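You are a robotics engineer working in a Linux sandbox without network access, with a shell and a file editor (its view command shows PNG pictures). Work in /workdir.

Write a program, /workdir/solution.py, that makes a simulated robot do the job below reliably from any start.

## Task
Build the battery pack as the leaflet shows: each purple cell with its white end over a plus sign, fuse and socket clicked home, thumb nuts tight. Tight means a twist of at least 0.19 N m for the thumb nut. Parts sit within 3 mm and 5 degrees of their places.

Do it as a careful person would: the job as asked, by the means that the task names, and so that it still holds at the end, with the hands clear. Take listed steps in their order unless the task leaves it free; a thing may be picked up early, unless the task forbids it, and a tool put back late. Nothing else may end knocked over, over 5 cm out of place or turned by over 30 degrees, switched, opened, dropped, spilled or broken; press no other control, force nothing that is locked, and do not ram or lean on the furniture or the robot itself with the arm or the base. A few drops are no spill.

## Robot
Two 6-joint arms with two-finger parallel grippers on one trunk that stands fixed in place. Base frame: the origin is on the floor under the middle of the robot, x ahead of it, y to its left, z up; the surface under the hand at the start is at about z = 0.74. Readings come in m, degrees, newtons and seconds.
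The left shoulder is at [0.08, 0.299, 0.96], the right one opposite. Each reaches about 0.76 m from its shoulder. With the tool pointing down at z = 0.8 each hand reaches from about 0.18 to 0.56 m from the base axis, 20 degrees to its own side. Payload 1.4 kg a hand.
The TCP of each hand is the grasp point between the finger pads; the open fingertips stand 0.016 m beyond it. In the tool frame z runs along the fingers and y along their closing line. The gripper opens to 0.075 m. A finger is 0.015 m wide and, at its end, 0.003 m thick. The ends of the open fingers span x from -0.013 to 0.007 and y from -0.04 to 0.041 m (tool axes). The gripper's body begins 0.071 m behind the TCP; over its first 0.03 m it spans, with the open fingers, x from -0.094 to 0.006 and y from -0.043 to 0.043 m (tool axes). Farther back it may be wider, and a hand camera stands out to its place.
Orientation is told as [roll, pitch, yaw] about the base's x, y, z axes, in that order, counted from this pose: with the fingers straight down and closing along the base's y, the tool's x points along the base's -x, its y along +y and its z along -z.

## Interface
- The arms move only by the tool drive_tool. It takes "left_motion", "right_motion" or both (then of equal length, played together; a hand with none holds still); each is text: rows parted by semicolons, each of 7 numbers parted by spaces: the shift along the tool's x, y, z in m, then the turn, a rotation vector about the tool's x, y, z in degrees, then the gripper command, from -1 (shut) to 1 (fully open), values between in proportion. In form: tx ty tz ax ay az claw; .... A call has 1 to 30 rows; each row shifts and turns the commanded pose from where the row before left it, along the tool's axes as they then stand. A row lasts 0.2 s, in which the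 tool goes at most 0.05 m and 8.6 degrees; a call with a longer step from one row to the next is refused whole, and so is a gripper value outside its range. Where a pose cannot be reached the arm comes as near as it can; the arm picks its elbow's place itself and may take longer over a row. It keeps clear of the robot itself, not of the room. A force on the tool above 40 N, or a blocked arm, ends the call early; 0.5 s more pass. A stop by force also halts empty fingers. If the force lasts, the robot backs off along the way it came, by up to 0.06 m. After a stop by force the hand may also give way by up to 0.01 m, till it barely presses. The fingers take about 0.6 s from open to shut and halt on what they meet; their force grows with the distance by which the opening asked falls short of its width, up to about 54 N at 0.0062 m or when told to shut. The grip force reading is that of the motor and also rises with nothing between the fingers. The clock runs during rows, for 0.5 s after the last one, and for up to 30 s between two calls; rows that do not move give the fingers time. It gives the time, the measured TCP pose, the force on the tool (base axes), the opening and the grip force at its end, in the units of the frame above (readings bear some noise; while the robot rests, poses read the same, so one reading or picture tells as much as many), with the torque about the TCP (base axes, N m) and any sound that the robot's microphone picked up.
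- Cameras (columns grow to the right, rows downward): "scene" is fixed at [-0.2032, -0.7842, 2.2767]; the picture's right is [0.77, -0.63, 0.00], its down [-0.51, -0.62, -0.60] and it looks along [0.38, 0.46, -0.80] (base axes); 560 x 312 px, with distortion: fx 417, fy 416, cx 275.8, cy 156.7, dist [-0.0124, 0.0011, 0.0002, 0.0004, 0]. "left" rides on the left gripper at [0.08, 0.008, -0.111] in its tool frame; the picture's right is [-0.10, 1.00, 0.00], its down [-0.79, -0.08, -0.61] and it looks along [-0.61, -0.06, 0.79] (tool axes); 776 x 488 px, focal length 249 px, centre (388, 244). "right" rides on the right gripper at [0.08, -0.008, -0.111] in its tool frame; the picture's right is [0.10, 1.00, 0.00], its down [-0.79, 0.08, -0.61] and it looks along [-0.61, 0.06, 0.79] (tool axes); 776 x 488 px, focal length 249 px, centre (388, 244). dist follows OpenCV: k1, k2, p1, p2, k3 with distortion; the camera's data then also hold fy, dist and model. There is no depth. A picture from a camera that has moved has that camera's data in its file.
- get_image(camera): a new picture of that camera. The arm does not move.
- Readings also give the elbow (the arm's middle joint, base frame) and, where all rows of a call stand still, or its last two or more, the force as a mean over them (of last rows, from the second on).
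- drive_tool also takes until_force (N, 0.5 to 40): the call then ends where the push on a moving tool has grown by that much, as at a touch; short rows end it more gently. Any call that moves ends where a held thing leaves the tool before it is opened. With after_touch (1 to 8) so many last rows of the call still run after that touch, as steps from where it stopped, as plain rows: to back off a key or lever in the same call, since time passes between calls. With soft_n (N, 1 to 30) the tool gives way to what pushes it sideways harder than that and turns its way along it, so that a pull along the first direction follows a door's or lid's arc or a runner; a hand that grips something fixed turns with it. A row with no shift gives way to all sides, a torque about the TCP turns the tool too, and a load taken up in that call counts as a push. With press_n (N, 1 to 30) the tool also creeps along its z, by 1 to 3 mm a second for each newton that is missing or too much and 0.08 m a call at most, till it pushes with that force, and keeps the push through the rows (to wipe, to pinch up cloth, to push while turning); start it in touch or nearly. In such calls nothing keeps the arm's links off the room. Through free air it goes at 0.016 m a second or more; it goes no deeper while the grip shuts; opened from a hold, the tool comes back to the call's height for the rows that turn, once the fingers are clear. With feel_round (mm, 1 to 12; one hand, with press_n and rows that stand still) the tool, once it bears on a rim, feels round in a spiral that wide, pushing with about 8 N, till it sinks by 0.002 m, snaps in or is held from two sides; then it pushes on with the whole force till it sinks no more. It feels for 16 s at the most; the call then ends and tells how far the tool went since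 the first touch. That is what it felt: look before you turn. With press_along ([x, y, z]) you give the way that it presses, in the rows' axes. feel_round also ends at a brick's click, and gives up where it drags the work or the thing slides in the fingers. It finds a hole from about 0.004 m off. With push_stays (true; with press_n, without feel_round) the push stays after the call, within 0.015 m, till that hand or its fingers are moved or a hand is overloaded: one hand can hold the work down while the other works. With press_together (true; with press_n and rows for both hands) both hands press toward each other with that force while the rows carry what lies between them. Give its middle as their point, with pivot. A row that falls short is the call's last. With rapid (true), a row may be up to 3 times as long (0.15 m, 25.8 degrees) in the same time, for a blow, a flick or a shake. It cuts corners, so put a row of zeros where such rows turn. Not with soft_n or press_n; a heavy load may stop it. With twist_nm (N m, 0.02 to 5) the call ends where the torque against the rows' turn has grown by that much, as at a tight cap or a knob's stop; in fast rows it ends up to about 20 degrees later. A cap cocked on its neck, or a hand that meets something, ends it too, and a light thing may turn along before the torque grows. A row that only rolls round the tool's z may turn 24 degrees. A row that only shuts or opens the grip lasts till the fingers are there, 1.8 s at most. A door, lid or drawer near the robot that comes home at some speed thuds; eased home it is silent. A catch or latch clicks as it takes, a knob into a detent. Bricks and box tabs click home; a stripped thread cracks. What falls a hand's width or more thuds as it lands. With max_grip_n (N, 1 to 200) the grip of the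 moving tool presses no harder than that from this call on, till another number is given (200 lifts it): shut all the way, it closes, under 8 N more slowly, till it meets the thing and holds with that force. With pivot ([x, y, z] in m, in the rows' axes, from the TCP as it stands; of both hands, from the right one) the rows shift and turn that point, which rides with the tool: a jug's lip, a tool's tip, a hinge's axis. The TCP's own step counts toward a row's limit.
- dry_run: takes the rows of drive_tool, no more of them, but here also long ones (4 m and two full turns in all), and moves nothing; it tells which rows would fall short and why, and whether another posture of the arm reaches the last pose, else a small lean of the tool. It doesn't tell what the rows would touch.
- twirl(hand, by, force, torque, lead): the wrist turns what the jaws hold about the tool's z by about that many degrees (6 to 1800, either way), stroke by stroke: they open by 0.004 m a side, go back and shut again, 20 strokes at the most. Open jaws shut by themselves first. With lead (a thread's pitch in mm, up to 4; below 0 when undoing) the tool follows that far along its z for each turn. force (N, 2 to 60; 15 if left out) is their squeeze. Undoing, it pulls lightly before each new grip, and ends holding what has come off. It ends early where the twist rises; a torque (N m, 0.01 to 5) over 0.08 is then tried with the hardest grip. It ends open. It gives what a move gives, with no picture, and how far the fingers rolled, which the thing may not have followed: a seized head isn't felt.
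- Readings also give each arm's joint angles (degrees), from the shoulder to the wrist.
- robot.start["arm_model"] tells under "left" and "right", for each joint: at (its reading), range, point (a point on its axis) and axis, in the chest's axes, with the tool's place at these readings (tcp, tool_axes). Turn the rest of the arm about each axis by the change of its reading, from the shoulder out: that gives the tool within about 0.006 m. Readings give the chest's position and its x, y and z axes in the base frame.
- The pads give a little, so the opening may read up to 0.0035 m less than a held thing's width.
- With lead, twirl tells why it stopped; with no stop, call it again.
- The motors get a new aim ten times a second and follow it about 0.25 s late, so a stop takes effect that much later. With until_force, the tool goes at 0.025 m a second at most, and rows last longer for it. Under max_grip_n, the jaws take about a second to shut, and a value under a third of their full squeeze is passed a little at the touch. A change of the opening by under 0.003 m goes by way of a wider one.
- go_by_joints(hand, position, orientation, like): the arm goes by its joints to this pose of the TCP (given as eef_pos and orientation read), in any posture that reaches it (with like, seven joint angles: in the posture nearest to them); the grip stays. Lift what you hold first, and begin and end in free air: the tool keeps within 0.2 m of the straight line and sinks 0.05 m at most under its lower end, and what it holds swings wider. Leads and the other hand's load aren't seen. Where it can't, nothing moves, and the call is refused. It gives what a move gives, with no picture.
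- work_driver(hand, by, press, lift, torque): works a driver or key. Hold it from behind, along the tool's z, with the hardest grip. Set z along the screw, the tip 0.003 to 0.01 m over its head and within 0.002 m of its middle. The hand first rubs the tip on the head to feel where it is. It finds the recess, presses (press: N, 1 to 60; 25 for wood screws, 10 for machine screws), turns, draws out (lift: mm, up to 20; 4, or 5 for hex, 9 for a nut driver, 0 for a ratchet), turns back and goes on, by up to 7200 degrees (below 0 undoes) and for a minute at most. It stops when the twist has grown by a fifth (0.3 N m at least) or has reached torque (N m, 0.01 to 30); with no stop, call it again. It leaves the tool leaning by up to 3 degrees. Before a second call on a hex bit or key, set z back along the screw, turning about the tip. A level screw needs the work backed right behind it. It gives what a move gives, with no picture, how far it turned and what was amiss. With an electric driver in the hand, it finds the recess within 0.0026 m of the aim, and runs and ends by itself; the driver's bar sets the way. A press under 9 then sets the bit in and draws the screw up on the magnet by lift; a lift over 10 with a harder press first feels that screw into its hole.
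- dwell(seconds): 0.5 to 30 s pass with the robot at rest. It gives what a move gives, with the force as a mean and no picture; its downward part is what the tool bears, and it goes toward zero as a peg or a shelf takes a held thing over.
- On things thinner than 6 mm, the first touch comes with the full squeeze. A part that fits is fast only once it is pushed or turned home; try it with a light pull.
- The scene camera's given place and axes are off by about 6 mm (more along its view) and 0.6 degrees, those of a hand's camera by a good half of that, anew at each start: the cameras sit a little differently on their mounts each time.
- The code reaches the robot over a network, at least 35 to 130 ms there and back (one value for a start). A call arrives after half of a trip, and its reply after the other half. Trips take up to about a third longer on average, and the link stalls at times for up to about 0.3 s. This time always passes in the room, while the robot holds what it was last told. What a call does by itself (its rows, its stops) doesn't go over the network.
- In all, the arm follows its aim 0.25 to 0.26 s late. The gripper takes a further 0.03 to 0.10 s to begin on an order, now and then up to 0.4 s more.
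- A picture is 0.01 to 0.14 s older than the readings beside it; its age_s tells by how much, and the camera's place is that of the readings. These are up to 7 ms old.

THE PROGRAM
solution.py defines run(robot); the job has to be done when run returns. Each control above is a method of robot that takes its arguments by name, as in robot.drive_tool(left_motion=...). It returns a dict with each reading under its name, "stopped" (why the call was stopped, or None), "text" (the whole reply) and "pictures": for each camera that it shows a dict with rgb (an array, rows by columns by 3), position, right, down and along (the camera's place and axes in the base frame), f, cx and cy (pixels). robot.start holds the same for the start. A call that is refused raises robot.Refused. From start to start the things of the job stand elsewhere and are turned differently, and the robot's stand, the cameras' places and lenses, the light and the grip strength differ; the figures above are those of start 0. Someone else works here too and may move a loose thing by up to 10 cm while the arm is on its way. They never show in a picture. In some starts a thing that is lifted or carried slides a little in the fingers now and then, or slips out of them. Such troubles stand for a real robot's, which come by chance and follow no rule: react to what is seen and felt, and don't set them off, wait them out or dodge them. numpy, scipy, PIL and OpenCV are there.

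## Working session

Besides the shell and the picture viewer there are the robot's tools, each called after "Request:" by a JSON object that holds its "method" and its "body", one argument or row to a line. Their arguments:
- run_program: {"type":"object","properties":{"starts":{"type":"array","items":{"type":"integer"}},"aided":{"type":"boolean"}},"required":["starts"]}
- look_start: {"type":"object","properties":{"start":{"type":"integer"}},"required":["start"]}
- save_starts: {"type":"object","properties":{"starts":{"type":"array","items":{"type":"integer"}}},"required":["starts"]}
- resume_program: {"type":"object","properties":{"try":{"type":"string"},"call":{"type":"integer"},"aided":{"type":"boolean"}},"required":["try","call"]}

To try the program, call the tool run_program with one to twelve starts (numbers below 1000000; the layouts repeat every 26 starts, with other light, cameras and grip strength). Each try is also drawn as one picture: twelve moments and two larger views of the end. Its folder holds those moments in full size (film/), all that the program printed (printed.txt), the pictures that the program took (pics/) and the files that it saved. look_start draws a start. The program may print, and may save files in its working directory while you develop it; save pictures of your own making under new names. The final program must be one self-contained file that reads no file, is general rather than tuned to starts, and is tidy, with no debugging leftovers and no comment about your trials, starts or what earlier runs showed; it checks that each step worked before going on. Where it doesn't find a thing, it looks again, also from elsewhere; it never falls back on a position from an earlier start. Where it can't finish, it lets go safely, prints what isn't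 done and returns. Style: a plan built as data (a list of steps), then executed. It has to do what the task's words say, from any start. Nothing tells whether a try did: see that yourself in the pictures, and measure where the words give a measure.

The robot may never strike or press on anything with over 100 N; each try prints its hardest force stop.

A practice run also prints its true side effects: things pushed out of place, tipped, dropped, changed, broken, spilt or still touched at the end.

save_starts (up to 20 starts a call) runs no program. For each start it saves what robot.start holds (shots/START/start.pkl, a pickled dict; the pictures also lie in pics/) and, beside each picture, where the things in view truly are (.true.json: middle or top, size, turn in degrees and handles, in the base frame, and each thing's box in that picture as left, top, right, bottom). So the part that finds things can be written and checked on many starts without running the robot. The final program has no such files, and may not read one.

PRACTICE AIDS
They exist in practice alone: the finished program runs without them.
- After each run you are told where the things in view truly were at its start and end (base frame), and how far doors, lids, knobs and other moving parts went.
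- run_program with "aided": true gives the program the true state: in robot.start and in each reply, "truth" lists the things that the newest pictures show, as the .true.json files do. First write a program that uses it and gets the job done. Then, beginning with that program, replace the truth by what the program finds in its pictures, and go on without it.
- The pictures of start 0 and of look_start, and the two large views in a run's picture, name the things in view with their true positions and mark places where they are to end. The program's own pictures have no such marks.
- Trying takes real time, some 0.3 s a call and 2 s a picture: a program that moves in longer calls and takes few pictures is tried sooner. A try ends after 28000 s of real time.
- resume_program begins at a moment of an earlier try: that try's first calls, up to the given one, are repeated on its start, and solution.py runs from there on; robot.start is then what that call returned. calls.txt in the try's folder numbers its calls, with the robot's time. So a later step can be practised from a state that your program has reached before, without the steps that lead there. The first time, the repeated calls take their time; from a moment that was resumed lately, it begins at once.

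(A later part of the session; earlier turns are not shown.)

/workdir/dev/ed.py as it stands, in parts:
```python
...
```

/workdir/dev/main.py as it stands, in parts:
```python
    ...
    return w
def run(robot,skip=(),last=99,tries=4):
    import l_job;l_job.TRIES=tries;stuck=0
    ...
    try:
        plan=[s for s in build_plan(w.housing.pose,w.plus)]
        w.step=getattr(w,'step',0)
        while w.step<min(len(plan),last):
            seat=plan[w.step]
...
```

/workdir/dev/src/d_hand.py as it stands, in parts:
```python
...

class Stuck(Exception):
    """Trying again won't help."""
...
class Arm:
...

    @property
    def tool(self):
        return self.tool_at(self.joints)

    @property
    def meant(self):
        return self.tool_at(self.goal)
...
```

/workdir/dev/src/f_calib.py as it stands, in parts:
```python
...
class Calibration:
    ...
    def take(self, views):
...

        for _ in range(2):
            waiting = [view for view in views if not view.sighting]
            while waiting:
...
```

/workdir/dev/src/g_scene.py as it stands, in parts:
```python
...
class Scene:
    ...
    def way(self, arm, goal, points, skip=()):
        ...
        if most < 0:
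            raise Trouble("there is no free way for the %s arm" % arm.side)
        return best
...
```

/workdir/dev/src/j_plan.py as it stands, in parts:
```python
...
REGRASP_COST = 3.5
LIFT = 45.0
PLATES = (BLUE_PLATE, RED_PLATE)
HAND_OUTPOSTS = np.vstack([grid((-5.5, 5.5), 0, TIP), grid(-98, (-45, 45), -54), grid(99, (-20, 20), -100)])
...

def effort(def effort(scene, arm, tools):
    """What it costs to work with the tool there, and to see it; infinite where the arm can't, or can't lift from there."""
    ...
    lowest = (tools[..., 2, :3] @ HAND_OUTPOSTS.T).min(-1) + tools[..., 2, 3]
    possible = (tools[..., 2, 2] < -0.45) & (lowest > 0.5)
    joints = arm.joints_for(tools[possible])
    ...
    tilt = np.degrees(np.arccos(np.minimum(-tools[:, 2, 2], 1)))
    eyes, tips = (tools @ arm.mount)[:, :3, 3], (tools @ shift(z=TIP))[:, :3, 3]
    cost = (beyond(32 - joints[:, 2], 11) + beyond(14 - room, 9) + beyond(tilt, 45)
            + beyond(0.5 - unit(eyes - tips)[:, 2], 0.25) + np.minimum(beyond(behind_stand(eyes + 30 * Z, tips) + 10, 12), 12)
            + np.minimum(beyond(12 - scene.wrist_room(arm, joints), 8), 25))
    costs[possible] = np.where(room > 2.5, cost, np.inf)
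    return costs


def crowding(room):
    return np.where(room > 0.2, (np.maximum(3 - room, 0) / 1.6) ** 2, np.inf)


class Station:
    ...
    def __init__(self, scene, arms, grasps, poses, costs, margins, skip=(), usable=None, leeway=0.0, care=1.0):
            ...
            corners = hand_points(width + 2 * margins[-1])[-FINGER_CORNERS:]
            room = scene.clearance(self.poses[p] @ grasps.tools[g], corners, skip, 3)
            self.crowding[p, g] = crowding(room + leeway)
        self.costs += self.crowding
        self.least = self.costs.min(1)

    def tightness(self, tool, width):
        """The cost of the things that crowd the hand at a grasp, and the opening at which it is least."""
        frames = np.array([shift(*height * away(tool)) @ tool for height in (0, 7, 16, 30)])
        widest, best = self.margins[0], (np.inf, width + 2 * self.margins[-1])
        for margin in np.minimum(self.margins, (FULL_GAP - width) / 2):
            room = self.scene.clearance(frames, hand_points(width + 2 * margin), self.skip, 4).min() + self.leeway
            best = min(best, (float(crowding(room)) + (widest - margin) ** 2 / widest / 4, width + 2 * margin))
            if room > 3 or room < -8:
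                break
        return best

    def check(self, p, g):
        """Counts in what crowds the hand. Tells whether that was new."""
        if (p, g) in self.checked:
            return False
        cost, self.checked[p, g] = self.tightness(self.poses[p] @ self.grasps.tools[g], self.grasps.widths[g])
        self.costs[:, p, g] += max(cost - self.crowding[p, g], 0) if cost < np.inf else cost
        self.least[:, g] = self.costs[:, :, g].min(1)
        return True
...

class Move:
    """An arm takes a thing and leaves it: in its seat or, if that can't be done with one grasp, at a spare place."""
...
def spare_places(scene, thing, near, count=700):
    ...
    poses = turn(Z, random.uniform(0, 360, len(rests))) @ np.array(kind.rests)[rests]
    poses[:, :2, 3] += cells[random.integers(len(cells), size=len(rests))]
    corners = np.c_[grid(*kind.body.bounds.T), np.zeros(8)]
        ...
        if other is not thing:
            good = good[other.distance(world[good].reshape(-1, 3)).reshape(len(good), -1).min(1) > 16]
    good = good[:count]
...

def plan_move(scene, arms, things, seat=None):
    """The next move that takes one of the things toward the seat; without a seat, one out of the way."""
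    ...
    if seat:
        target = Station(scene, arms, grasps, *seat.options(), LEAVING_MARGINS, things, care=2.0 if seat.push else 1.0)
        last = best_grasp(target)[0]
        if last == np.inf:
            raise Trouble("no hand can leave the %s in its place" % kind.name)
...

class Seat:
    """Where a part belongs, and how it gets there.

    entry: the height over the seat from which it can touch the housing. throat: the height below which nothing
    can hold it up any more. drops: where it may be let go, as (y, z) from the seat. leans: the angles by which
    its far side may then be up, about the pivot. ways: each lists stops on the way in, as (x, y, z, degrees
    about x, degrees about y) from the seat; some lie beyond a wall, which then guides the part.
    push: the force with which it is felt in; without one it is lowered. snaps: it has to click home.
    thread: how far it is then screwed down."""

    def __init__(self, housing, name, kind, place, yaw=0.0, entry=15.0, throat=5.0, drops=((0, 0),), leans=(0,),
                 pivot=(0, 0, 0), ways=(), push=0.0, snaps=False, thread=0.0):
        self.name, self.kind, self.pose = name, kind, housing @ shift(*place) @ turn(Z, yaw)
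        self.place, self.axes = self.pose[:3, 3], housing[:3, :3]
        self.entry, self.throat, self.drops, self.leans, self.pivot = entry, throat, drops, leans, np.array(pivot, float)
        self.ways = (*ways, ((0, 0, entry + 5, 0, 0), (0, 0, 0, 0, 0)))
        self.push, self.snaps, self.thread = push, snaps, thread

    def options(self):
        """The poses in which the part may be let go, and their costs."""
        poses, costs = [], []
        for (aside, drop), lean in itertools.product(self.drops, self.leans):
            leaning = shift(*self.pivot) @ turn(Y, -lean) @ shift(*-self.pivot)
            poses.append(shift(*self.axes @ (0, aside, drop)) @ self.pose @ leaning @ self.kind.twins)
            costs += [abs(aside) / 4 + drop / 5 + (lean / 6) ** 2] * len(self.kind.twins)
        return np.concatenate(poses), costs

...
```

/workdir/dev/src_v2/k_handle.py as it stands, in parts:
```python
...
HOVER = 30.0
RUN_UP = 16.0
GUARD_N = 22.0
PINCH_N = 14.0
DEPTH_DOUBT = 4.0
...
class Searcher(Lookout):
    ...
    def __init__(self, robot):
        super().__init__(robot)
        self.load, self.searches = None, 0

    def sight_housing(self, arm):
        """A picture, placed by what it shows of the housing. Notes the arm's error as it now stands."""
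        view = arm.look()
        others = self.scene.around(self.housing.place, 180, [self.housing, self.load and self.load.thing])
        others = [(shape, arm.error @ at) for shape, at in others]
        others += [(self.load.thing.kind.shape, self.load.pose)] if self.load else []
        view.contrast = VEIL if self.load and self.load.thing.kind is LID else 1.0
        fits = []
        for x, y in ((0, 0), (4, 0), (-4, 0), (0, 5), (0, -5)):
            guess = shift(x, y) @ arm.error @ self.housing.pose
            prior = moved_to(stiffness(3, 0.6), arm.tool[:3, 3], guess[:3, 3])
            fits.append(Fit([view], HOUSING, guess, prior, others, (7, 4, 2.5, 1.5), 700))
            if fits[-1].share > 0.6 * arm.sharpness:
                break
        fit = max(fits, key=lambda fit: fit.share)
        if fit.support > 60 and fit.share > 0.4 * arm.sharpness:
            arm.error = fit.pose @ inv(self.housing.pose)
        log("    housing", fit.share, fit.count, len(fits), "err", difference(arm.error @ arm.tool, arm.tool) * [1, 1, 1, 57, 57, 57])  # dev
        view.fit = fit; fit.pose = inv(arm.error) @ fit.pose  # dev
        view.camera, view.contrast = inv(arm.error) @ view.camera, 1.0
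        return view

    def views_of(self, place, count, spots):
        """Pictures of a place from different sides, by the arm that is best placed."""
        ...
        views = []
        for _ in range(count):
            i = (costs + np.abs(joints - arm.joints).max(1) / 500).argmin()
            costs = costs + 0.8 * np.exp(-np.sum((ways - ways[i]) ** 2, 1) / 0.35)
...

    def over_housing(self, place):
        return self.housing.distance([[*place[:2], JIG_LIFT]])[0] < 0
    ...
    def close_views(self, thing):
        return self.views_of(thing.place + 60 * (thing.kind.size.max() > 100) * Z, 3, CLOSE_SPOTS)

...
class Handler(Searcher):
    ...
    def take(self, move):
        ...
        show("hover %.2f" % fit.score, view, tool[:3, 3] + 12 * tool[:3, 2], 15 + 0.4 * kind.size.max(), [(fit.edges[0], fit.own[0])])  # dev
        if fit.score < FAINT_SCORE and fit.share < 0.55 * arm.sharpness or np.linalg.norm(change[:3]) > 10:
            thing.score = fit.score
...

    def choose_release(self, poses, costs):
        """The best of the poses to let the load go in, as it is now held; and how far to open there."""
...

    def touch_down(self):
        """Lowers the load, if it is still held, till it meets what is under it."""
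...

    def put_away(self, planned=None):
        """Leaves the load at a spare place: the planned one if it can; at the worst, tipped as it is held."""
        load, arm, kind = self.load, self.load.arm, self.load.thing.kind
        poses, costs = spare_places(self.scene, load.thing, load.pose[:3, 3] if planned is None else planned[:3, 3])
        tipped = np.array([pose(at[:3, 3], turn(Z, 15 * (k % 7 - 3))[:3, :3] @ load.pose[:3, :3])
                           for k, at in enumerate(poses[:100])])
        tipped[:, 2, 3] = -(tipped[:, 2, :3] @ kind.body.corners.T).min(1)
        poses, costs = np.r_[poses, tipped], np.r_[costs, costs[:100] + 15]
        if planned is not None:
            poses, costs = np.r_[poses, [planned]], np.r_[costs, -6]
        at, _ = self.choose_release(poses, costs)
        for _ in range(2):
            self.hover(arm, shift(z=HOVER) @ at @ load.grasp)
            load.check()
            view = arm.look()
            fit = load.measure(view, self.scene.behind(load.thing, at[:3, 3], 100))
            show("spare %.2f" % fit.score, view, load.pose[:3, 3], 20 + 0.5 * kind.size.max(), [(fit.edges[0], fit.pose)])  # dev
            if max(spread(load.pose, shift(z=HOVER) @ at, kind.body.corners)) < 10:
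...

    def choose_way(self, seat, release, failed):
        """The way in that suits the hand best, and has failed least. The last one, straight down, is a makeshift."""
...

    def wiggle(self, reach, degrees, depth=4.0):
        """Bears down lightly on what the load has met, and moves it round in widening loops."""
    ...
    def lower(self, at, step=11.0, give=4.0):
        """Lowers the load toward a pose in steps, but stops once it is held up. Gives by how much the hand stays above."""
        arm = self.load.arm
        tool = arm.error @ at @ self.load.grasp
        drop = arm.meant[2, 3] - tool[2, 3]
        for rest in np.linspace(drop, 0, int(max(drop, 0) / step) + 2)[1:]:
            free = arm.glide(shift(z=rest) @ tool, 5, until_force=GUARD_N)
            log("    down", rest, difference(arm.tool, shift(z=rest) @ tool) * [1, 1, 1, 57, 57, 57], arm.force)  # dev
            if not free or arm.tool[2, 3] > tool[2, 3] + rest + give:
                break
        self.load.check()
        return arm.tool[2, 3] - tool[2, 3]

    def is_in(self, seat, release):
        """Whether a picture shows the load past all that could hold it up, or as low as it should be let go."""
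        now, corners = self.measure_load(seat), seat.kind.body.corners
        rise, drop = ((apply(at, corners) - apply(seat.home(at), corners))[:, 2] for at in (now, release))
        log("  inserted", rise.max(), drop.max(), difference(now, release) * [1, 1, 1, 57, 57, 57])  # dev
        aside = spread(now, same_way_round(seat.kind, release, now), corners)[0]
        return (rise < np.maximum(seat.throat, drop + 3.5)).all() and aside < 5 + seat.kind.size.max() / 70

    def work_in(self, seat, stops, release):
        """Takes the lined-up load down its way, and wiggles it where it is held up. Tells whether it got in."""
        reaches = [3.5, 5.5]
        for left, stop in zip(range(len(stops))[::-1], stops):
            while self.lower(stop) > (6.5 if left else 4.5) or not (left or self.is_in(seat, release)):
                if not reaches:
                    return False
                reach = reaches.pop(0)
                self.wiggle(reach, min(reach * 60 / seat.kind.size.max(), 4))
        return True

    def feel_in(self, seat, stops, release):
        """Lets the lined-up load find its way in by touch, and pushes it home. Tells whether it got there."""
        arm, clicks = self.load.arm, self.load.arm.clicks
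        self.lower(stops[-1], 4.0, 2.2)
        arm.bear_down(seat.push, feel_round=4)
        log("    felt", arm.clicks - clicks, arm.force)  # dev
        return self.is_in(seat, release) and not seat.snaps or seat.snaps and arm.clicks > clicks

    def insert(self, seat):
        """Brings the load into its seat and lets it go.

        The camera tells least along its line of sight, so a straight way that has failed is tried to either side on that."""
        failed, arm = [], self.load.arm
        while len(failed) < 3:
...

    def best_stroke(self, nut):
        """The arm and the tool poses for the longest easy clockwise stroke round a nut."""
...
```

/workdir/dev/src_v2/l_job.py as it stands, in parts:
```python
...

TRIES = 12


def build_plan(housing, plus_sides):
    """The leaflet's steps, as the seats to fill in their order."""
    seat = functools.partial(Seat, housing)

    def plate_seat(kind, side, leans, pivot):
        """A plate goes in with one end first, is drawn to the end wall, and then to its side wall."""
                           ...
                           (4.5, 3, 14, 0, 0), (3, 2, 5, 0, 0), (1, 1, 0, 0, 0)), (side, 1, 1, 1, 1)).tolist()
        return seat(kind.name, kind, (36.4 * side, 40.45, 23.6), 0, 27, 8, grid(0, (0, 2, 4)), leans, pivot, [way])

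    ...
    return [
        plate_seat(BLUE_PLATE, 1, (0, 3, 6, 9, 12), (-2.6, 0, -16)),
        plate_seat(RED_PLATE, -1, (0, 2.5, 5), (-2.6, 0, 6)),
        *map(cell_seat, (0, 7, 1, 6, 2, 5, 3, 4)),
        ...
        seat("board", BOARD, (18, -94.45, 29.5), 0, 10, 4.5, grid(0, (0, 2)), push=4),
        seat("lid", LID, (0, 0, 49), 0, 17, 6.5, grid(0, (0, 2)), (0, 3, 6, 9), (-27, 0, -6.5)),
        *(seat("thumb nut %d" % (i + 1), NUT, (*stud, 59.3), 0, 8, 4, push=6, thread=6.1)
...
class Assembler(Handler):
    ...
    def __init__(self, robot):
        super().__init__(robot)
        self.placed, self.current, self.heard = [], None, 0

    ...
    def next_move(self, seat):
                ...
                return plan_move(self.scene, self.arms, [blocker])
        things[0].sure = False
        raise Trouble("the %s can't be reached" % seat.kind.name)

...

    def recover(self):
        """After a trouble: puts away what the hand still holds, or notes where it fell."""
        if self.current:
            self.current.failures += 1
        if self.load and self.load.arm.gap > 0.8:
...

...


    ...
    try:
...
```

```bash
cd /workdir/dev; cat > e1.py <<'EOF'
from ed import *
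sub('j','def effort(def effort(','def effort(')
sub('j','LIFT = 45.0\n','SQUEEZE_COST = 10.0\nLIFT = 45.0\n# The fingers point down by at least this share of their length.\nSTEEPEST = 0.45\n')
sub('j','(tools[..., 2, 2] < -0.45)','(tools[..., 2, 2] < -STEEPEST)')
between('j','    eyes, tips = (tools @ arm.mount)','def crowding(room)','''    eyes, tips = (tools @ arm.mount)[:, :3, 3], (tools @ shift(z=TIP))[:, :3, 3]
    by_stand, near = np.full(len(tools), np.inf), tips[:, 0] < STAND_X + 150
    by_stand[near] = stand_room(arm, joints[near])
    cost = (beyond(32 - joints[:, 2], 11) + beyond(14 - room, 9) + beyond(tilt, 45) + beyond(14 - by_stand, 6)
            + beyond(0.5 - unit(eyes - tips)[:, 2], 0.25) + np.minimum(beyond(behind_stand(eyes + 30 * Z, tips) + 10, 12), 12)
            + np.minimum(beyond(12 - scene.wrist_room(arm, joints), 8), 25))
    costs[possible] = np.where((room > 2.5) & (by_stand > 1), cost, np.inf)
    return costs


''')
sub('j','''            room = scene.clearance(self.poses[p] @ grasps.tools[g], corners, skip, 3)
            self.crowding[p, g] = crowding(room + leeway)
''','''            room = scene.clearance(self.poses[p] @ grasps.tools[g], corners, skip, 3) + leeway
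            self.crowding[p, g] = np.where(room > -2, np.minimum(crowding(room), SQUEEZE_COST), np.inf)
''')
between('j','    def tightness(self','    def check(self, p, g)','''    def tightness(self, tool, width):
        """The cost of the things that crowd the hand at a grasp, and the opening at which it is least.

        At the worst, the hand makes do with less room than it should have."""
        frames = np.array([shift(*height * away(tool)) @ tool for height in (0, 7, 16, 30)])
        widest, best = self.margins[0], (np.inf, width + 2 * self.margins[-1])
        for margin in np.minimum(self.margins, (FULL_GAP - width) / 2):
            points = hand_points(width + 2 * margin)
            room = self.scene.clearance(frames, points, self.skip, 4).min() + self.leeway
            best = min(best, (float(crowding(room)) + (widest - margin) ** 2 / widest / 4, width + 2 * margin))
            if room > 3 or room < -8:
                return best
        if best[0] == np.inf and room > -5:
            room = self.scene.clearance(frames, points * (1, 1, 1, 0.3), self.skip, 4).min() + self.leeway
            return SQUEEZE_COST + float(crowding(room)), width + 2 * margin
        return best

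''')
sub('j','''class Move:''','''class Target(Station):
    """The ways to leave a thing in its seat. A grasp costs more if it suits none of the better ways in."""

    def __init__(self, scene, arms, grasps, seat, skip, leeway=0.0):
        super().__init__(scene, arms, grasps, *seat.options(), LEAVING_MARGINS, skip, None, leeway, 2.0 if seat.push else 1.0)
        if len(seat.ways) > 1:
            starts = np.array([[seat.stops(at, way[:1])[0] for at in self.poses] for way in seat.ways])
            handicaps = np.array([[seat.handicap(way)] for way in seat.ways])
            for arm, costs in zip(arms, self.costs):
                p, g = np.nonzero(np.isfinite(costs))
                efforts = effort(scene, arm, starts[:, p] @ grasps.tools[g]) / 2
                efforts[-1] = np.minimum(efforts[-1], 10)
                costs[p, g] += (efforts + handicaps).min(0)
            self.least = self.costs.min(1)


class Move:''')
sub('j','''    poses[:, :2, 3] += cells[random.integers(len(cells), size=len(rests))]''','''    poses[:, :2, 3] += random.choice(np.vstack([cells, thing.place[:2]]), len(rests))''')
sub('j','''.reshape(len(good), -1).min(1) > 16]''','''.reshape(-1, len(skin)).min(1) > 16]''')
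between('j','def plan_move(','class Seat:','''def plan_relay(scene, arms, source, target, limit):
    """A move to a spare place from which the thing gets on to the target, if there is one that costs less than the limit.

    Where no place leads there, one that turns the thing the right way up will do."""
    thing, grasps, seat = source.thing, source.grasps, target and target.seat
    poses, costs = spare_places(scene, thing, (thing.place + seat.place) / 2 if seat else thing.place)
    usable = np.zeros(source.least.shape, bool)
    for station, lying in itertools.product(filter(None, (source, target)), lying_grasps(thing.kind)):
        least = np.where(lying, station.least + grasps.costs, np.inf)
        usable |= least < least.min() + 5
    if not (len(poses) and usable.any()):
        return None
    spare, some = Station(scene, arms, grasps, poses, costs, TAKING_MARGINS, [thing], usable), np.flatnonzero(usable.any(0))
    tipped = np.linalg.norm(poses[:, 2, :3] - (seat.pose if seat else thing.kind.rests[0])[2, :3], axis=1)
    while True:
        there = spare.costs[..., some] + (source.least + grasps.costs)[:, None, some]
        onward = spare.costs[..., some] + ((target.least if seat else 0 * usable) + grasps.costs)[:, None, some]
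        costs = there.min((0, 2)) + np.minimum(onward.min((0, 2)), 40 + 20 * tipped) + REGRASP_COST
        p = costs.argmin()
        if costs[p] >= limit:
            return None
        (a1, g1), (a2, g2) = ((a, some[g]) for a, g in (cheapest(there[:, p]), cheapest(onward[:, p])))
        goes_on = seat and np.isfinite(onward[a2, p].min())
        if not (source.check_best(a1, g1) or spare.check(p, g1)
                or goes_on and (target.check_best(a2, g2) or spare.check(p, g2))):
            log("  relay", costs[p], "then", arms[a2].side, spare.costs[a2, p, g2], "usable", len(some))  # dev
            return Move(arms, source, a1, g1, poses[p])


def plan_move(scene, arms, things, seat=None):
    """The next move that takes one of the things toward the seat; without a seat, one out of the way."""
    kind, sources, direct = things[0].kind, [], (np.inf,)
    target = seat and Target(scene, arms, grasps_of(kind), seat, things)
    last = best_grasp(target)[0] if seat else 0.0
    if last == np.inf:
        raise Trouble("no hand can leave the %s in its place" % kind.name)
    for thing in things:
        sources.append(Source(scene, arms, thing))
        if seat:
            direct = min(direct, (*best_grasp(sources[-1], target), sources[-1]), key=lambda option: option[0])
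        if direct[0] < last + 1.5:
            break
    first, source = min(((best_grasp(source)[0], source) for source in sources), key=lambda option: option[0])
    log("  plan first", first, "last", last, "direct", direct[0])  # dev
    if first == np.inf:
        raise Crowded("no hand can take the %s" % kind.name)
    relay = direct[0] > first + last + REGRASP_COST and plan_relay(scene, arms, source, target, direct[0])
    if not relay and direct[0] == np.inf:
        raise Trouble("no grasp takes the %s to its place" % kind.name)
    return relay or Move(arms, direct[3], *direct[1:3])


''')
sub('j','''2.0 if seat.push else 1.0)
        if len(seat.ways)''','''2.0 if seat.push else 1.0)
        self.seat = seat
        if len(seat.ways)''')
between('j','class Seat:','    def options(self)','''class Seat:
    """Where a part belongs, and how it gets there.

    entry: the height over the seat from which it can touch the housing. throat: the height below which nothing
    can hold it up any more. drops: where it may be let go, as (y, z) from the seat. leans: the angles by which
    its far side may then be up, about the pivot. ways: each lists stops on the way in, as (x, y, z, degrees
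    about x, degrees about y) from the seat; some lie beyond a wall, which then guides the part.
    jam: how far short of its last stop it may be held up. wiggles: how widely it is then moved round, try by try.
    righting: the height at which it is pushed upright, if it would stay leaning.
    push: the force with which it is felt in; without one it is lowered. snaps: it has to click home.
    thread: how far it is then screwed down."""

    def __init__(self, housing, name, kind, place, yaw=0.0, entry=15.0, throat=5.0, drops=((0, 0),), leans=(0,),
                 pivot=(0, 0, 0), ways=(), jam=4.5, wiggles=(3.5, 5.5), righting=0.0, push=0.0, snaps=False, thread=0.0):
        self.name, self.kind, self.pose = name, kind, housing @ shift(*place) @ turn(Z, yaw)
        self.place, self.axes = self.pose[:3, 3], housing[:3, :3]
        self.entry, self.throat, self.drops, self.leans, self.pivot = entry, throat, drops, leans, np.array(pivot, float)
        self.ways, self.failed = (*ways, ((0, 0, entry + 5, 0, 0), (0, 0, 0, 0, 0))), []
        self.jam, self.wiggles, self.righting = jam, wiggles, righting
        self.push, self.snaps, self.thread = push, snaps, thread

    def handicap(self, way):
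        """A way costs more each time that it has failed. The last one, straight down, is a makeshift."""
        return 4.0 * self.failed.count(way) + 7.0 * (way is self.ways[-1])

''')

# ---- g / i
sub('d','''class Stuck(Exception):''','''class Blocked(Trouble):
    """An arm has no free way."""


class Stuck(Exception):''')
sub('g','raise Trouble("there is no free way','raise Blocked("there is no free way')

# ---- k
sub('k','self.load, self.searches = None, 0','self.load, self.placed, self.searches = None, [], 0')
between('k','    def sight_housing(self','        if fit.support > 60','''    def sight_housing(self, arm):
        """A picture, placed by what it shows of the housing. Notes the arm's error as it now stands.

        Through the lid, the parts that are in the housing show better than the housing itself."""
        def fit_from(offset, shape, others, doubt, reaches):
            guess = shift(*offset) @ arm.error @ self.housing.pose
            prior = moved_to(stiffness(*doubt), arm.tool[:3, 3], guess[:3, 3])
            return Fit([view], shape, guess, prior, others + held, reaches, 700 if shape is HOUSING else 900)

        view, thing = arm.look(), self.load and self.load.thing
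        held, fits = [(thing.kind.shape, self.load.pose)] if thing else [], []
        if thing and thing.kind is LID:
            view.contrast = VEIL
            inside = [solid.moved(inv(self.housing.pose) @ part.pose) for part in self.placed for solid in part.kind.shape.solids]
            fits.append(fit_from((0, 0), Shape(HOUSING.solids + inside), [], (2.5, 0.5), (5, 3, 2, 1.5)))
        else:
            others = [(shape, arm.error @ at) for shape, at in self.scene.around(self.housing.place, 180, [self.housing, thing])]
            for offset in ((0, 0), (4, 0), (-4, 0), (0, 5), (0, -5)):
                fits.append(fit_from(offset, HOUSING, others, (3, 0.6), (7, 4, 2.5, 1.5)))
                if fits[-1].share > 0.6 * arm.sharpness:
                    break
        fit = max(fits, key=lambda fit: fit.share)
''')
between('k','        for _ in range(count):\n            i = (costs','    def over_housing','''        for _ in range(2 * count):
            i = (costs + np.abs(joints - arm.joints).max(1) / 500).argmin()
            costs = costs + 0.8 * np.exp(-np.sum((ways - ways[i]) ** 2, 1) / 0.35)
            with contextlib.suppress(Blocked):
                self.go(arm, joints[i])
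                arm.error = np.eye(4)
                views.append(self.sight_housing(arm) if self.over_housing(place) else arm.look())
            if len(views) == count:
                break
        return views

''')
sub('k','return self.views_of(thing.place + 60 * (thing.kind.size.max() > 100) * Z, 3, CLOSE_SPOTS)','return self.views_of(thing.place, 3, np.add(CLOSE_SPOTS, np.multiply((-35, 0, 50), thing.kind.size.max() > 100)))')
sub('k','''        if fit.score < FAINT_SCORE and fit.share < 0.55 * arm.sharpness or np.linalg.norm(change[:3]) > 10:''','''        faint = fit.score < FAINT_SCORE and fit.share < 0.55 * arm.sharpness * 0.7 ** min(thing.failures, 2)
        if faint or np.linalg.norm(change[:3]) > 10:''')
between('k','    def choose_release(self','    def touch_down','''    def choose_release(self, station, costs=0.0):
        """The best of a station's poses to let the load go in, counting further costs; and how far to open there."""
        station.costs[0, :, 0] += costs
        station.check_best(0, 0)
        if station.least[0, 0] == np.inf:
            raise Trouble("the %s can't be set down as it is held" % self.load.thing.kind.name)
        p = station.costs[0, :, 0].argmin()
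        return station.poses[p], station.checked[p, 0]

    def let_go(self, opening, aside=None):
        """Opens the fingers, moves them aside if told to, and lifts them."""
        load, self.load = self.load, None
        load.thing.pose = inv(load.arm.error) @ load.pose
        load.arm.grip(opening)
        if aside is not None:
            load.arm.glide(shift(*aside) @ load.arm.meant, 3, until_force=GUARD_N)
        self.back_off(load.arm)

''')
sub('k','''    @property
    def held(self):''','''    @property
    def grasps(self):
        return Grasps(self.grasp[None], np.array([self.width]), np.zeros(1))

    @property
    def held(self):''')
between('k','    def put_away(self','        for _ in range(2):\n            self.hover(arm, shift(z=HOVER) @ at','''    def put_away(self, planned=None):
        """Leaves the load at a spare place: the planned one if it can; at the worst where it was, or tipped as it is held."""
        def choose():
            station = Station(self.scene, [arm], load.grasps, poses, costs, LEAVING_MARGINS, [load.thing], leeway=0.7)
            return self.choose_release(station)[0]

        load, arm, kind = self.load, self.load.arm, self.load.thing.kind
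        poses, costs = spare_places(self.scene, load.thing, load.pose[:3, 3] if planned is None else planned[:3, 3])
        tipped = turn(Z, np.resize(np.arange(-45, 46, 15), len(poses[:100]))) @ load.pose
        tipped[:, :2, 3], tipped[:, 2, 3] = poses[:100, :2, 3], -(tipped[:, 2, :3] @ kind.body.corners.T).min(1)
        was_easy = lies_level(load.thing) and not self.over_housing(load.thing.place)
        poses = np.r_[poses, tipped, load.thing.pose @ kind.twins]
        costs = np.r_[costs, costs[:100] + 15, np.full(len(kind.twins), 8 if was_easy else 25)]
        if planned is not None:
            poses, costs = np.r_[poses, [planned]], np.r_[costs, -6]
        at = choose()
''')
sub('k','at, _ = self.choose_release(poses, costs)','at = choose()')
between('k','    def choose_way(self','    def wiggle(','''    def choose_way(self, seat, release):
        """The way in that suits the hand best, and has failed least."""
        load, costs = self.load, []
        for way in seat.ways:
            tools = seat.stops(release, way)[:-1] @ load.grasp
            room = self.scene.clearance(tools, hand_points(load.width), [load.thing]).min()
            costs.append(effort(self.scene, load.arm, tools).max() / 2 + 2 * max(1 - room, 0))
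        costs[-1] = min(costs[-1], 10)
        log("    ways", np.round(costs, 1).tolist(), len(seat.failed))  # dev
        return seat.ways[np.argmin(np.add(costs, [seat.handicap(way) for way in seat.ways]))]

    def line_up(self, seat):
        """Brings the load to the start of a way in. Gives the way, the pose to let go in, and how far to open there."""
        def target():
            return Target(self.scene, [arm], load.grasps, seat, [load.thing], 0.7)

        load, arm = self.load, self.load.arm
        release, opening = self.choose_release(target())
        way = self.choose_way(seat, release)
        within = 2.4 if len(way) > 2 else 1.0 + seat.kind.size.max() / 300
        self.hover(arm, seat.stops(release, way)[0] @ load.grasp)
        for attempt in range(4):
            now = self.measure_load(seat)
            apart = np.linalg.norm(difference(seat.options()[0], release) * [1, 1, 0, 30, 30, 30], axis=1)
            release, opening = self.choose_release(target(), np.minimum(apart, 1) + apart / 10)
            first = seat.stops(release, way)[0]
            miss = spread(now, first, seat.kind.body.corners)
            log("  line-up", miss[0], miss[1], "release", difference(release, seat.home(release)) * [1, 1, 1, 57, 57, 57], opening)  # dev
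            if miss[0] < within * (1 + attempt / 3) and miss[1] < 4 or attempt == 3:
                return way, release, opening
            if miss[0] > 15:
                self.hover(arm, first @ load.grasp)
            else:
                self.settle(arm, arm.error @ first @ load.grasp, load.corners, within)

''')
sub('k','(rise < np.maximum(seat.throat, drop + 3.5)).all()','(rise < np.maximum(seat.throat, drop.clip(0) + seat.jam - 1)).all()')
sub('k','reaches = [3.5, 5.5]','reaches = list(seat.wiggles)')
sub('k','(6.5 if left else 4.5)','(6.5 if left else seat.jam)')
sub('k','min(reach * 60 / seat.kind.size.max(), 4)','min(reach * 90 / seat.kind.size.max(), 4)')
between('k','        failed, arm = [], self.load.arm','    def best_stroke','''        arm = self.load.arm
        for _ in range(3):
            way, release, opening = self.line_up(seat)
            sight = unit(((arm.tool @ arm.mount)[:3, 3] - self.load.pose[:3, 3]) * [1, 1, 0])
            offset = (0, 3, -3)[seat.failed.count(way) % 3] * (way is seat.ways[-1])
            stops = shift(*sight * offset) @ seat.stops(release, way)
            if offset:
                self.settle(arm, arm.error @ stops[0] @ self.load.grasp, self.load.corners, 1.0)
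            if (self.feel_in if seat.push else self.work_in)(seat, stops[1:], release):
                shove = -seat.righting * release[:3, 2] @ seat.axes[:, 0]
                return self.let_go(opening, seat.axes @ (shove, 0, 0.35 * shove) if shove > 1 else None)
            seat.failed.append(way)
            self.back_off(arm, seat.entry)
        raise Trouble("the %s does not go in" % seat.name)

    # ------------------------------------------------------------ pressing and screwing

    def lay_fingers_on(self, thing, spot):
        """Lays the shut fingertips on a thing's top, above a spot in it. Gives the arm."""
        eye, tips = inv(thing.pose) @ shift(*spot + 100 * Z), fingertip_grasps()
        top = shift(*spot + Z * (100 - min(thing.kind.body.cast(eye[:3, 3], -eye[None, :3, 2])[0][0], 100)))
        cost, a, g = best_grasp(Station(self.scene, self.arms, tips, [top], [0], (0.1,), [thing], leeway=1.0))
        if cost == np.inf:
            raise Trouble("no finger gets at the %s" % thing.kind.name)
        arm, tool = self.arms[a], top @ tips.tools[g]
        log("  touch", arm.side, cost, arm.joints_for(tool).round())  # dev
        self.hover(arm, shift(z=20) @ tool, 0)
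        if self.over_housing(spot):
            self.sight_housing(arm)
        self.settle(arm, shift(z=8) @ arm.error @ tool, [TIP * Z], 1.0)
        arm.glide(arm.error @ tool, 4, until_force=GUARD_N)
        self.touched = arm.error @ tool  # dev
        return arm

    def press(self, thing, force):
        """Presses a part down: in its middle, or toward its higher end."""
        size = thing.kind.size
        spots = apply(thing.pose, np.outer((0, -0.27, 0.27), size * (size > 50) * (size == size.max())))
        arm = self.lay_fingers_on(thing, spots[(spots[:, 2] + (1, 0, 0)).argmax()])
        arm.bear_down(force)
        log("  pressed", difference(arm.tool, self.touched)[:3], arm.force)  # dev
        self.back_off(arm)

    def draw_in(self, thing):
        """Drags a thing that can't be taken toward the robot, under the fingertips."""
        inward = unit(min((arm.model.foot - thing.place for arm in self.arms), key=np.linalg.norm) * [1, 1, 0])
        slides = turn(Z, np.array([0, 30, -30, 55, -55]))[:, :3, :3] @ inward * DRAG
        rooms = self.scene.clearance([shift(*slide + 4 * Z) @ thing.pose for slide in slides], thing.kind.skin, [thing], 2)
        arm = self.lay_fingers_on(thing, thing.place + 2 * inward)
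        arm.bear_down(3, slides[rooms.argmax()])
        log("  dragged", rooms, difference(arm.tool, self.touched)[:3], arm.force)  # dev
        self.back_off(arm)
        thing.pose, thing.sure = shift(*slides[rooms.argmax()] / 2) @ thing.pose, False

''')
sub('k','RUN_UP = 16.0\n','RUN_UP = 16.0\nDRAG = 40.0\n')

# ---- l
sub('l','''TRIES = 12


def build_plan(housing, plus_sides):''','''TRIES = 12
Step = collections.namedtuple("Step", "name action subject")


def leaflet_seats(housing, plus_sides):''')
sub('l','def plate_seat(kind, side, leans, pivot):','def plate_seat(kind, side, leans, pivot, righting):')
sub('l','''        return seat(kind.name, kind, (36.4 * side, 40.45, 23.6), 0, 27, 8, grid(0, (0, 2, 4)), leans, pivot, [way])''','''        return seat(kind.name, kind, (36.4 * side, 40.45, 23.6), 0, 27, 8, grid(0, (0, 2, 4)), leans, pivot, [way],
                    righting=righting)''')
sub('l','(-2.6, 0, -16)),','(-2.6, 0, -16), 50),')
sub('l','(-2.6, 0, 6)),','(-2.6, 0, 6), 0),')
sub('l','(-27, 0, -6.5)),','(-27, 0, -6.5), jam=12, wiggles=(4.5, 6.5, 8)),')
sub('l','self.placed, self.current, self.heard = [], None, 0','self.current, self.heard = None, 0')
sub('l','''        things[0].sure = False
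        raise Trouble("the %s can't be reached" % seat.kind.name)''','''        self.current, things[0].sure = things[0], False
        if things[0].failures % 2:
            self.draw_in(things[0])
        raise Trouble("the %s can't be reached" % seat.kind.name)''')
between('l','    def recover(self)','','''    def recover(self):
        """After a trouble: puts away what the hand still holds, or notes where it fell."""
        if self.current:
            self.current.failures += 1
        if self.load and self.load.arm.gap > 0.8:
            try:
                self.back_off(self.load.arm)
                self.put_away()
            except (Trouble, ValueError):
                log("PUT AWAY", __import__("traceback").format_exc())  # dev
                self.touch_down()
        if self.load:
            thing = self.load.thing
            self.let_go(min(self.load.arm.gap + 9, FULL_GAP))
            thing.pose, thing.score, thing.sure = pose(thing.place * [1, 1, 0]) @ thing.kind.rests[0], 0.0, False

    def persist(self, name, action, tries):
        """Tries an action till it works. Tells whether it did."""
        self.current = None
        for _ in range(tries):
            try:
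                action()
                return True
            except (Trouble, ValueError) as trouble:
                print("%s: %s" % (name, trouble))
                log("TROUBLE", trouble if isinstance(trouble, Trouble) else __import__("traceback").format_exc())  # dev
                self.recover()
        return False

    def shut_in(self, seats):
        """The parts behind the housing that would be hard to reach once their turn has come."""
        def cost(thing, others):
            scene = copy.copy(self.scene)
            scene.things = scene.things + others
            return best_grasp(Source(scene, self.arms, thing))[0]

        for thing in self.loose():
            if thing.place[0] > self.housing.place[0] and self.housing.distance([thing.place])[0] < 130:
                earlier = itertools.takewhile(lambda seat: seat.kind is not thing.kind, seats)
                log("  behind", thing.kind.name, thing.place, cost(thing, []), cost(thing, [Thing(s.kind, s.pose) for s in itertools.takewhile(lambda seat: seat.kind is not thing.kind, seats)]))  # dev
                if cost(thing, [Thing(seat.kind, seat.pose) for seat in earlier]) > cost(thing, []) + REGRASP_COST:
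                    yield thing

    def bring_near(self, thing):
        """A step: moves a part to an easier place. If that fails, the part's own step is left to cope."""
        def action():
            self.current = thing
            if not thing.sure:
                self.make_sure(thing)
            move = plan_move(self.scene, self.arms, [thing])
            self.take(move)
            self.put_away(move.spare)

        self.persist("far " + thing.kind.name, action, 3)

    def fill(self, seat):
        """A step: puts a part in its seat."""
        def action():
            thing = self.fetch(seat)
            if self.load:
                self.insert(seat)
            self.bed_in(seat, thing)
            if seat.thread:
                self.tighten(seat, thing)
            else:
                thing.pose = seat.home(thing.pose)
            self.placed.append(thing)

        if not self.persist(seat.name, action, TRIES):
            raise Stuck("the %s could not be put in" % seat.name)


def build_plan(assembler, plus_sides):
    seats = leaflet_seats(assembler.housing.pose, plus_sides)
    return ([Step("far " + thing.kind.name, assembler.bring_near, thing) for thing in assembler.shut_in(seats)]
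            + [Step(seat.name, assembler.fill, seat) for seat in seats])


def run(robot):
    assembler, plan = Assembler(robot), None
    try:
        plan = build_plan(assembler, assembler.survey())
        while plan:
            plan[0].action(plan[0].subject)
            plan.pop(0)
        print("The battery pack is built.")
    except (Trouble, Stuck, ValueError) as reason:
        print("Stopped, as %s. Not done: %s." % (reason, ", ".join(step.name for step in plan) if plan else "all steps"))
    with contextlib.suppress(Trouble, ValueError):
        assembler.recover()
        assembler.park()
''')
EOF
python e1.py && cat > e2.py <<'EOF'
from ed import *
between('main.py','        plan=[s for s in','        while w.step<','''        plan=leaflet_seats(w.housing.pose,w.plus)
        w.step=getattr(w,'step',0)
        if w.step==0 and near and not getattr(w,'neared',0):
            checkpoint(w,'near')
            for t in list(w.shut_in(plan)): log('BRING NEAR',t.kind.name);w.bring_near(t)
            w.neared=1
''')
sub('main.py','tries=4):','tries=4,near=True):')
EOF
python e2.py; cat s2.py; cat q5.py; cat stub.sh build.py; grep -l build_plan *.py
```

```text
from wrap import *
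from k_handle import *
import traceback
def begin(robot,cls):
    """fresh start, or the state of the checkpoint named in resume.json"""
    n=0;path=None
    if robot.start['clock']>1:
        R=json.load(open('/workdir/dev/resume.json'));path=min(list(R)[::-1],key=lambda f:round(abs(R[f]-robot.start["clock"]),1));n=int(path.split('ck_')[1].split('_')[0])
    robot=Recorder(robot,n);install(robot)
    if not path: w=cls(robot);w.survey();w.done={};return w
    w=load_state(path,robot);w.__class__=cls
    for a in w.arms: a.robot=robot;a.read(robot.start)
    return w
def run(robot):
    w=begin(robot,Handler)
    try:
      for seat in SEATS[:14]+SEATS[14:15]:
        seat.housing=w.housing
        if seat.name in w.done: continue
        checkpoint(w,seat.name)
        th=min([t for t in w.scene.things if t.kind is seat.kind and t not in w.done.values()],key=lambda t:np.linalg.norm(t.place-seat.place))
        for k in range(5):
            try:
                if th.score<.75 or th.kind in(SOCKET,FUSE,BOARD): w.inspect(th)
                m=plan_move(w.scene,w.arms,th,seat);w.take(m)
                if m.spare is not None: w.set_down(m.spare);th.score=.8;continue
                w.insert(seat);w.check_seat(m.arm,seat,th);break
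            except Trouble as e:
                log('TROUBLE',e)
                if w.load: raise
        w.done[seat.name]=th
    except Exception: log(traceback.format_exc());print(traceback.format_exc()[-300:])
    checkpoint(w,'end')
from gv import *
import sys,j_plan,d_hand,time
hp=d_hand.hand_points
for run in sys.argv[1:]:
    w=state(run,95);sc=w.scene;H=w.housing.pose;print(run,H[:3,3])
    plan=build_plan(H,PLUS_SIDES)
    for t in list(sc.things):
        if not t.kind.holds or t.place[0]<600 or t.kind in PLATES: continue
        out=[]
        for stage in (0,2,15):
            s2=copy.copy(sc);s2.things=sc.things+[Thing(s.kind,s.pose) for s in plan[:stage]]
            for dare in (1,0.3):
                j_plan.hand_points=lambda g:hp(g)*[1,1,1,dare]
                out.append(round(float(best_grasp(Source(s2,w.arms,t))[0]),1))
        print('  ',t.kind.name,t.place.round(),round(heading(t.pose[:3,0])),out)
#!/bin/bash
# stub.sh "args": writes the dev stub
printf 'import sys; sys.path.insert(0,"/workdir/dev")\nimport main\ndef run(robot): main.run(robot,%s)\n' "$1" > /workdir/solution.py
"""python build.py [out]: concatenates src/a..l without the dev lines"""
import glob,re,sys
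HEAD='''"""Builds the battery pack of the leaflet.

The hand cameras first survey the bench; their sightings of the housing calibrate both arms. Each part is then found
by fitting its shape to the pictures. The plan is a list of seats in the leaflet's order. For each, a grasp is chosen
(by way of a spare place if one grasp can't do it), the part is measured in the fingers, put in, and checked.
"""
'''
parts=[]
for f in sorted(glob.glob('/workdir/dev/src/?_*.py')):
    parts.append(''.join(l for l in open(f) if not l.rstrip().endswith('# dev')).strip('\n'))
s=HEAD+'\n'+'\n\n\n'.join(parts)+'\n'
s=re.sub(r'\n{4,}','\n\n\n',s)
open(sys.argv[1] if len(sys.argv)>1 else '/workdir/solution.py','w').write(s)
print(len(s.split('\n')),'lines; longest',max(map(len,s.split('\n'))))
e1.py
q3.py
q5.py
z3.py
z6.py
```

```bash
cd /workdir/dev; sed -i 's/build_plan/leaflet_seats/' q3.py q5.py; cat gv.py | head -30; ls /workdir/runs 2>/dev/null | tail -8; ls /workdir; cat > q8.py <<'EOF'
from gv import *
import sys,time,a_geom
for run in sys.argv[1:]:
    w=state(run,95);sc=w.scene;H=w.housing.pose;print(run,H[:3,3])
    w.placed=[];w.__class__=Assembler
    plan=leaflet_seats(H,PLUS_SIDES)
    t0=time.time();print('shut',[(t.kind.name,t.place.round()) for t in w.shut_in(plan)],round(time.time()-t0,1))
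    for s in plan:
        things=sorted([t for t in w.loose() if t.kind is s.kind],key=lambda t:np.linalg.norm(t.place-s.place))
        if not things: continue
        t0=time.time()
        try:
            m=plan_move(sc,w.arms,things[:4],s);t=m.thing
        except Trouble as e: print('   TROUBLE',e);t=things[0]
        print(s.name,round(time.time()-t0,1))
        t.pose=s.pose;w.placed.append(t)
EOF
python q8.py 031_start1 2>&1 | cut -c1-190
```

```text
"""views of a run, offline"""
from wrap import *
from l_job import *
import rec,functools
LOG=functools.lru_cache(8)(rec.log)
def first_n(run):
    return int(open(folder(run)+'/log.txt').readline().split()[0]) if 'resume' in open(folder(run)+'/calls.txt').read() else 0
def state(run,n):
    return load_state([f for f in states(run) if int(f.split('ck_')[1].split('_')[0])<=n][-1])
def getview(run,n,w,n0=0):
    L=LOG(run);name,kw,r=L[n-n0];r=rec.fill(run,r);arm=[a for a in w.arms if a.side==kw['camera']][0]
    k=n-n0
    while arm.side+'_finger_gap' not in L[k][2]: k-=1
    arm.read(L[k][2])
    class R:
        def get_image(s,camera): return r
    arm.robot=R();return arm,arm.look()
def truth_at(run,n,key,n0=0):
    L=LOG(run);k=n-n0
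    while not any(key in t['name'] for t in L[k][2].get('truth') or []): k-=1
    return [(np.array(t['centre'])*1e3-[0,0,740],t.get('yaw'),t.get('tilt')) for t in L[k][2]['truth'] if key in t['name']]
def meas(run):
    f=open(folder(run)+'/meas.pkl','rb');M=[]
    try:
        while 1: M.append(pickle.load(f))
    except EOFError: return M
def tile(view,centre,half,fits,label='',size=400):
    im,proj=crop(view,np.array(centre,float),half,size)
    for k,(e,at) in enumerate(fits):
        if len(e.points):
030_start8
030_start9
031_start0
031_start1
031_start10
031_start12
031_start2
031_start4
dev
pics
runs
shots
solution.py
start0
v
031_start1 [570.  -41.6   2. ]
shut [('cell', array([662.,   7.,   9.]))] 20.2
blue plate 0.6
red plate 0.4
cell 1 6.2
cell 8 8.1
cell 2 5.5
cell 7 7.7
cell 3 7.4
cell 6 5.6
cell 4 7.5
   TROUBLE no hand can take the cell
cell 5 6.3
bar 0.7
fuse 3.4
   TROUBLE no grasp takes the socket to its place
socket 2.3
board 0.1
lid 0.1
thumb nut 1 5.4
thumb nut 2 0.8
thumb nut 3 0.6
thumb nut 4 3.0
```

```bash
cd /workdir/dev; grep -n "def log\|def note\|HOOKS" src/a_geom.py; grep -n "socket" ../runs/031_start1/log.txt | head -20; cat > q9.py <<'EOF'
from gv import *
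import sys,time,a_geom,j_plan
j_plan.log=print
run,name=sys.argv[1:3]
w=state(run,int(sys.argv[3]) if len(sys.argv)>3 else 95);sc=w.scene;H=w.housing.pose
plan=leaflet_seats(H,PLUS_SIDES);s=[s for s in plan if s.name==name][0]
if len(sys.argv)<4: sc.things+=[Thing(x.kind,x.pose) for x in plan[:plan.index(s)]]
t=[t for t in sc.things if t.kind is s.kind][0];print(t.pose.round(2),t.score)
print(plan_move(sc,w.arms,[t],s).spare)
EOF
python q9.py 031_start1 socket 2>&1 | tail -12 | cut -c1-200
```

```text
16:HOOKS = {}  # dev
17:log, note, show, checkpoint = [lambda *a, k=k: HOOKS[k](*a) if k in HOOKS else None for k in ("log", "note", "show", "checkpoint")]  # dev
589:787 ===== socket t 2216 cpu 507
590:793   match socket 0.85 -> [0.8] [  -2.9   -1.1    2.7 -160.3   78.4   -1.9]
593:793   move socket [ 620. -420.   22.] right w 22.20 open 36.20 skew 0 cost 0.31 joints [-9. 66. 37. 51.  8. 12.] [ 440. -330.   16.]
600:807   move socket [ 440. -330.   16.] right w 22.20 open 36.20 skew 0 cost 0.05 joints [ -1.  36.  90.  53.  -9. -92.] direct
[[  -0.9    0.4    0.   622.9]
 [   0.4    0.9   -0.  -418.6]
 [  -0.    -0.    -1.    20.8]
 [   0.     0.     0.     1. ]] 0.8496213434230067
  plan first 0.33910298347473145 last 0.4147044764056526 direct inf
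Traceback (most recent call last):
  File "/workdir/dev/q9.py", line 9, in <module>
    print(plan_move(sc,w.arms,[t],s).spare)
          ~~~~~~~~~^^^^^^^^^^^^^^^^^
  File "/workdir/dev/src/j_plan.py", line 321, in plan_move
    raise Trouble("no grasp takes the %s to its place" % kind.name)
d_hand.Trouble: no grasp takes the socket to its place
```

```bash
cd /workdir/dev; cat src/h_find.py
```

```text
from g_scene import *  # dev

# ---------------------------------------------------------------- finding things


def quality(fit):
    return np.sqrt(fit.share * fit.agreement) * min(1.0, fit.count / 40)


def best_views(views, place, count):
    """Views that show a place from near by, and from different sides."""
    views = [view for view in views if view.tints_at(place) != UNSEEN]
    ways = np.array([view.camera[:3, 3] - place for view in views]).reshape(-1, 3)
    cost = np.log(np.linalg.norm(ways, axis=1)) + 1.5 * np.maximum(0.75 - unit(ways)[:, 2], 0)
    chosen = []
    while len(chosen) < min(count, len(views)):
        chosen.append(cost.argmin())
        cost += 0.5 * np.exp(-np.sum((unit(ways) - unit(ways[chosen[-1]])) ** 2, 1) / 0.2)
        cost[chosen[-1]] = np.inf
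    return [views[i] for i in chosen]


def tipped_by(kind, at, rest):
    """The turn, as a rotation vector, that would bring the thing to lie in that way."""
    ups = (at @ kind.twins)[:, :3, :3] @ rest[2, :3]
    up = ups[ups[:, 2].argmax()]
    return unit(np.cross(up, Z) + 1e-9 * X) * np.arccos(np.clip(up[2], -1, 1))


def lies_level(thing):
    return min(np.linalg.norm(tipped_by(thing.kind, thing.pose, rest)) for rest in thing.kind.rests) < 0.05


def squared_up(kind, at):
    """The pose with a round thing's free turn taken out, and made level if it nearly is."""
    if kind.spin is not None:
        options = at @ turn(kind.spin, np.arange(0, 360, 0.5))
        at = options[(20 * options[:, 2, 2] + options[:, 0, 0] + 20 * options[:, 2, 0] * (kind is NUT)).argmax()]
    tip = min((tipped_by(kind, at, rest) for rest in kind.rests), key=np.linalg.norm)
    return nudged(at, np.r_[0, 0, 0, tip]) if np.linalg.norm(tip) * kind.size.max() < 2.2 else at


def locate(scene, thing, views, mm=8.0, degrees=8.0, doubt=True, rise=4.0, lean=None):
    """The best fit of a thing near its pose. In doubt, it may also be tipped, or turned so that it looks alike.

    The fit's score also asks that the thing rests on something, and favours its usual way of lying."""
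    kind = thing.kind
    others = scene.behind(thing, thing.place, 40 + kind.size.max() / 2)
    lean = lean or (degrees if kind.holds else 0.3)
    prior = stiffness(np.array([mm, mm, rise if kind.holds else 1.5]), np.array([lean, lean, degrees]))

    def attempt(at):
        fit = Fit(views, kind.shape, at, prior, others, (4.5, 3, 1.5), 160 if len(views) > 2 else 300, 1.6 * mm)
        skin = apply(fit.pose, kind.skin[:, :3])
        gap = min([skin[:, 2].min()] + [other.distance(skin).min() for other in scene.things if other is not thing])
        fit.score = quality(fit) / (1 + (max(gap - 3, -2.5 - gap, 0) / 7) ** 2)
        fit.score *= 1 if np.linalg.norm(tipped_by(kind, fit.pose, kind.rests[0])) < 1 else 0.9
        fit.score *= 0.75 if scene.is_tall(fit.pose[:3, 3]) and kind.tint in (BLACK, DARK) else 1
        return fit

    def merit(fit):
        return fit.score + 7 * np.mean([view.marking(kind.shape, at, others) for view, at in zip(views, fit.own)])

    best = attempt(thing.pose)
    if doubt and best.score > 0.15:
        if best.score < 0.7 and kind in (SOCKET, FUSE):
            turned = [shift(*thing.place) @ turn(Z, yaw) @ shift(*-thing.place) @ thing.pose for yaw in range(30, 180, 30)]
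            best = max([best, *map(attempt, turned)], key=lambda fit: fit.score)
        fits = [best] + [attempt(best.pose @ other) for other in kind.likenesses[1:]]
        note("    alike", kind.name, np.round([(fit.score, merit(fit)) for fit in fits], 2).tolist())  # dev
        best = max(fits, key=merit)
        if 0.3 < best.score < 0.6 and kind.size.max() < 100:
            tipped = [attempt(nudged(best.pose, np.r_[0, 0, 2, 0.3 * axis])) for axis in (X, -X, Y, -Y)]
            best = max([best] + tipped, key=merit)
    best.pose = squared_up(kind, best.pose)
    return best


def clash(thing, others):
    """Whether one of the others, of the same colour, is where the thing would be."""
    kind = thing.kind
    core = apply(thing.pose, np.outer((0, -0.3, 0.3), kind.size * (kind.size == kind.size.max())) + 2 * Z)
    return any(other.kind.tint == kind.tint and bool(other.kind.holds) == bool(kind.holds)
               and other.distance(core).min() < 0.5 for other in others)


def guesses(scene, overhead, kind, count, levels=(0,)):
    """Things of a kind as the overhead maps suggest them, the likeliest first.

    Levels above zero are heights on the housing at which a thing may have come to lie."""
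    small, rated = kind.size.max() < 100, []
    for (k, rest), level in itertools.product(enumerate(kind.rests), levels):
        pattern = [(weight, tints, height + level, points) for weight, tints, height, points in kind.pattern(rest)]
        for match, at in overhead.search(pattern, np.arange(0, 360, 8 if small else 3), count + (15 if small else 80), 16):
            under = [thing.kind for thing in scene.things
                     if thing.kind in (MAT, TRAY, CASE) and thing.distance(at[None, :3, 3] + 3 * Z)[0] < 6]
            if match > 0.3 and scene.on_bench(at[:3, 3]) and (not level or CASE in under):
                mistakable = kind.tint in (BLACK, DARK) and bool(under)
                rated.append((match - 0.25 * (k > 0) - 0.3 * mistakable - 0.3 * scene.is_tall(at[:3, 3]),
                              shift(z=level or scene.ground(at[:3, 3])) @ at @ rest))
    return [Thing(kind, at) for _, at in sorted(rated, key=lambda entry: -entry[0])]


def plain_score(kind):
    """The score from which a thing is plainly there."""
    return 0.7 if kind.size.max() < 100 else 0.55


def rate(scene, views, things, count):
    """Fits guessed things to the views, till `count` of them are plainly there. Gives those that it has fitted."""
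    scored, plain = [], []
    for thing in things:
        best = best_views(views, thing.place, 5)
        if best and not clash(thing, scene.things + plain):
            fit = locate(scene, thing, best)
            thing.pose, thing.score = fit.pose, fit.score
            scored.append(thing)
            note("  ", thing.kind.name, fit.share, fit.agreement, fit.score, fit.count, fit.pose[:3, 3].round())  # dev
            if fit.score > plain_score(thing.kind) and not clash(thing, plain):
                plain.append(thing)
            if len(plain) == count or len(scored) == 2 * count + 5:
                break
    return scored


def find(scene, overhead, wanted):
    """Adds to the scene what it lacks and the overhead maps show; `wanted` tells how many there are of each kind."""
    def lacking(kind):
        return wanted[kind] - sum(thing.kind is kind for thing in scene.things)

    scored = [thing for kind in filter(lacking, wanted)
              for thing in rate(scene, overhead.views, guesses(scene, overhead, kind, wanted[kind]), lacking(kind))]
    for thing in sorted(scored, key=lambda thing: -thing.score):
        if thing.score > 0.38 and lacking(thing.kind) and not clash(thing, scene.things):
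            thing.sure = thing.score > 0.75 and thing.kind not in (FUSE, SOCKET, BOARD)
            scene.things.append(thing)
```

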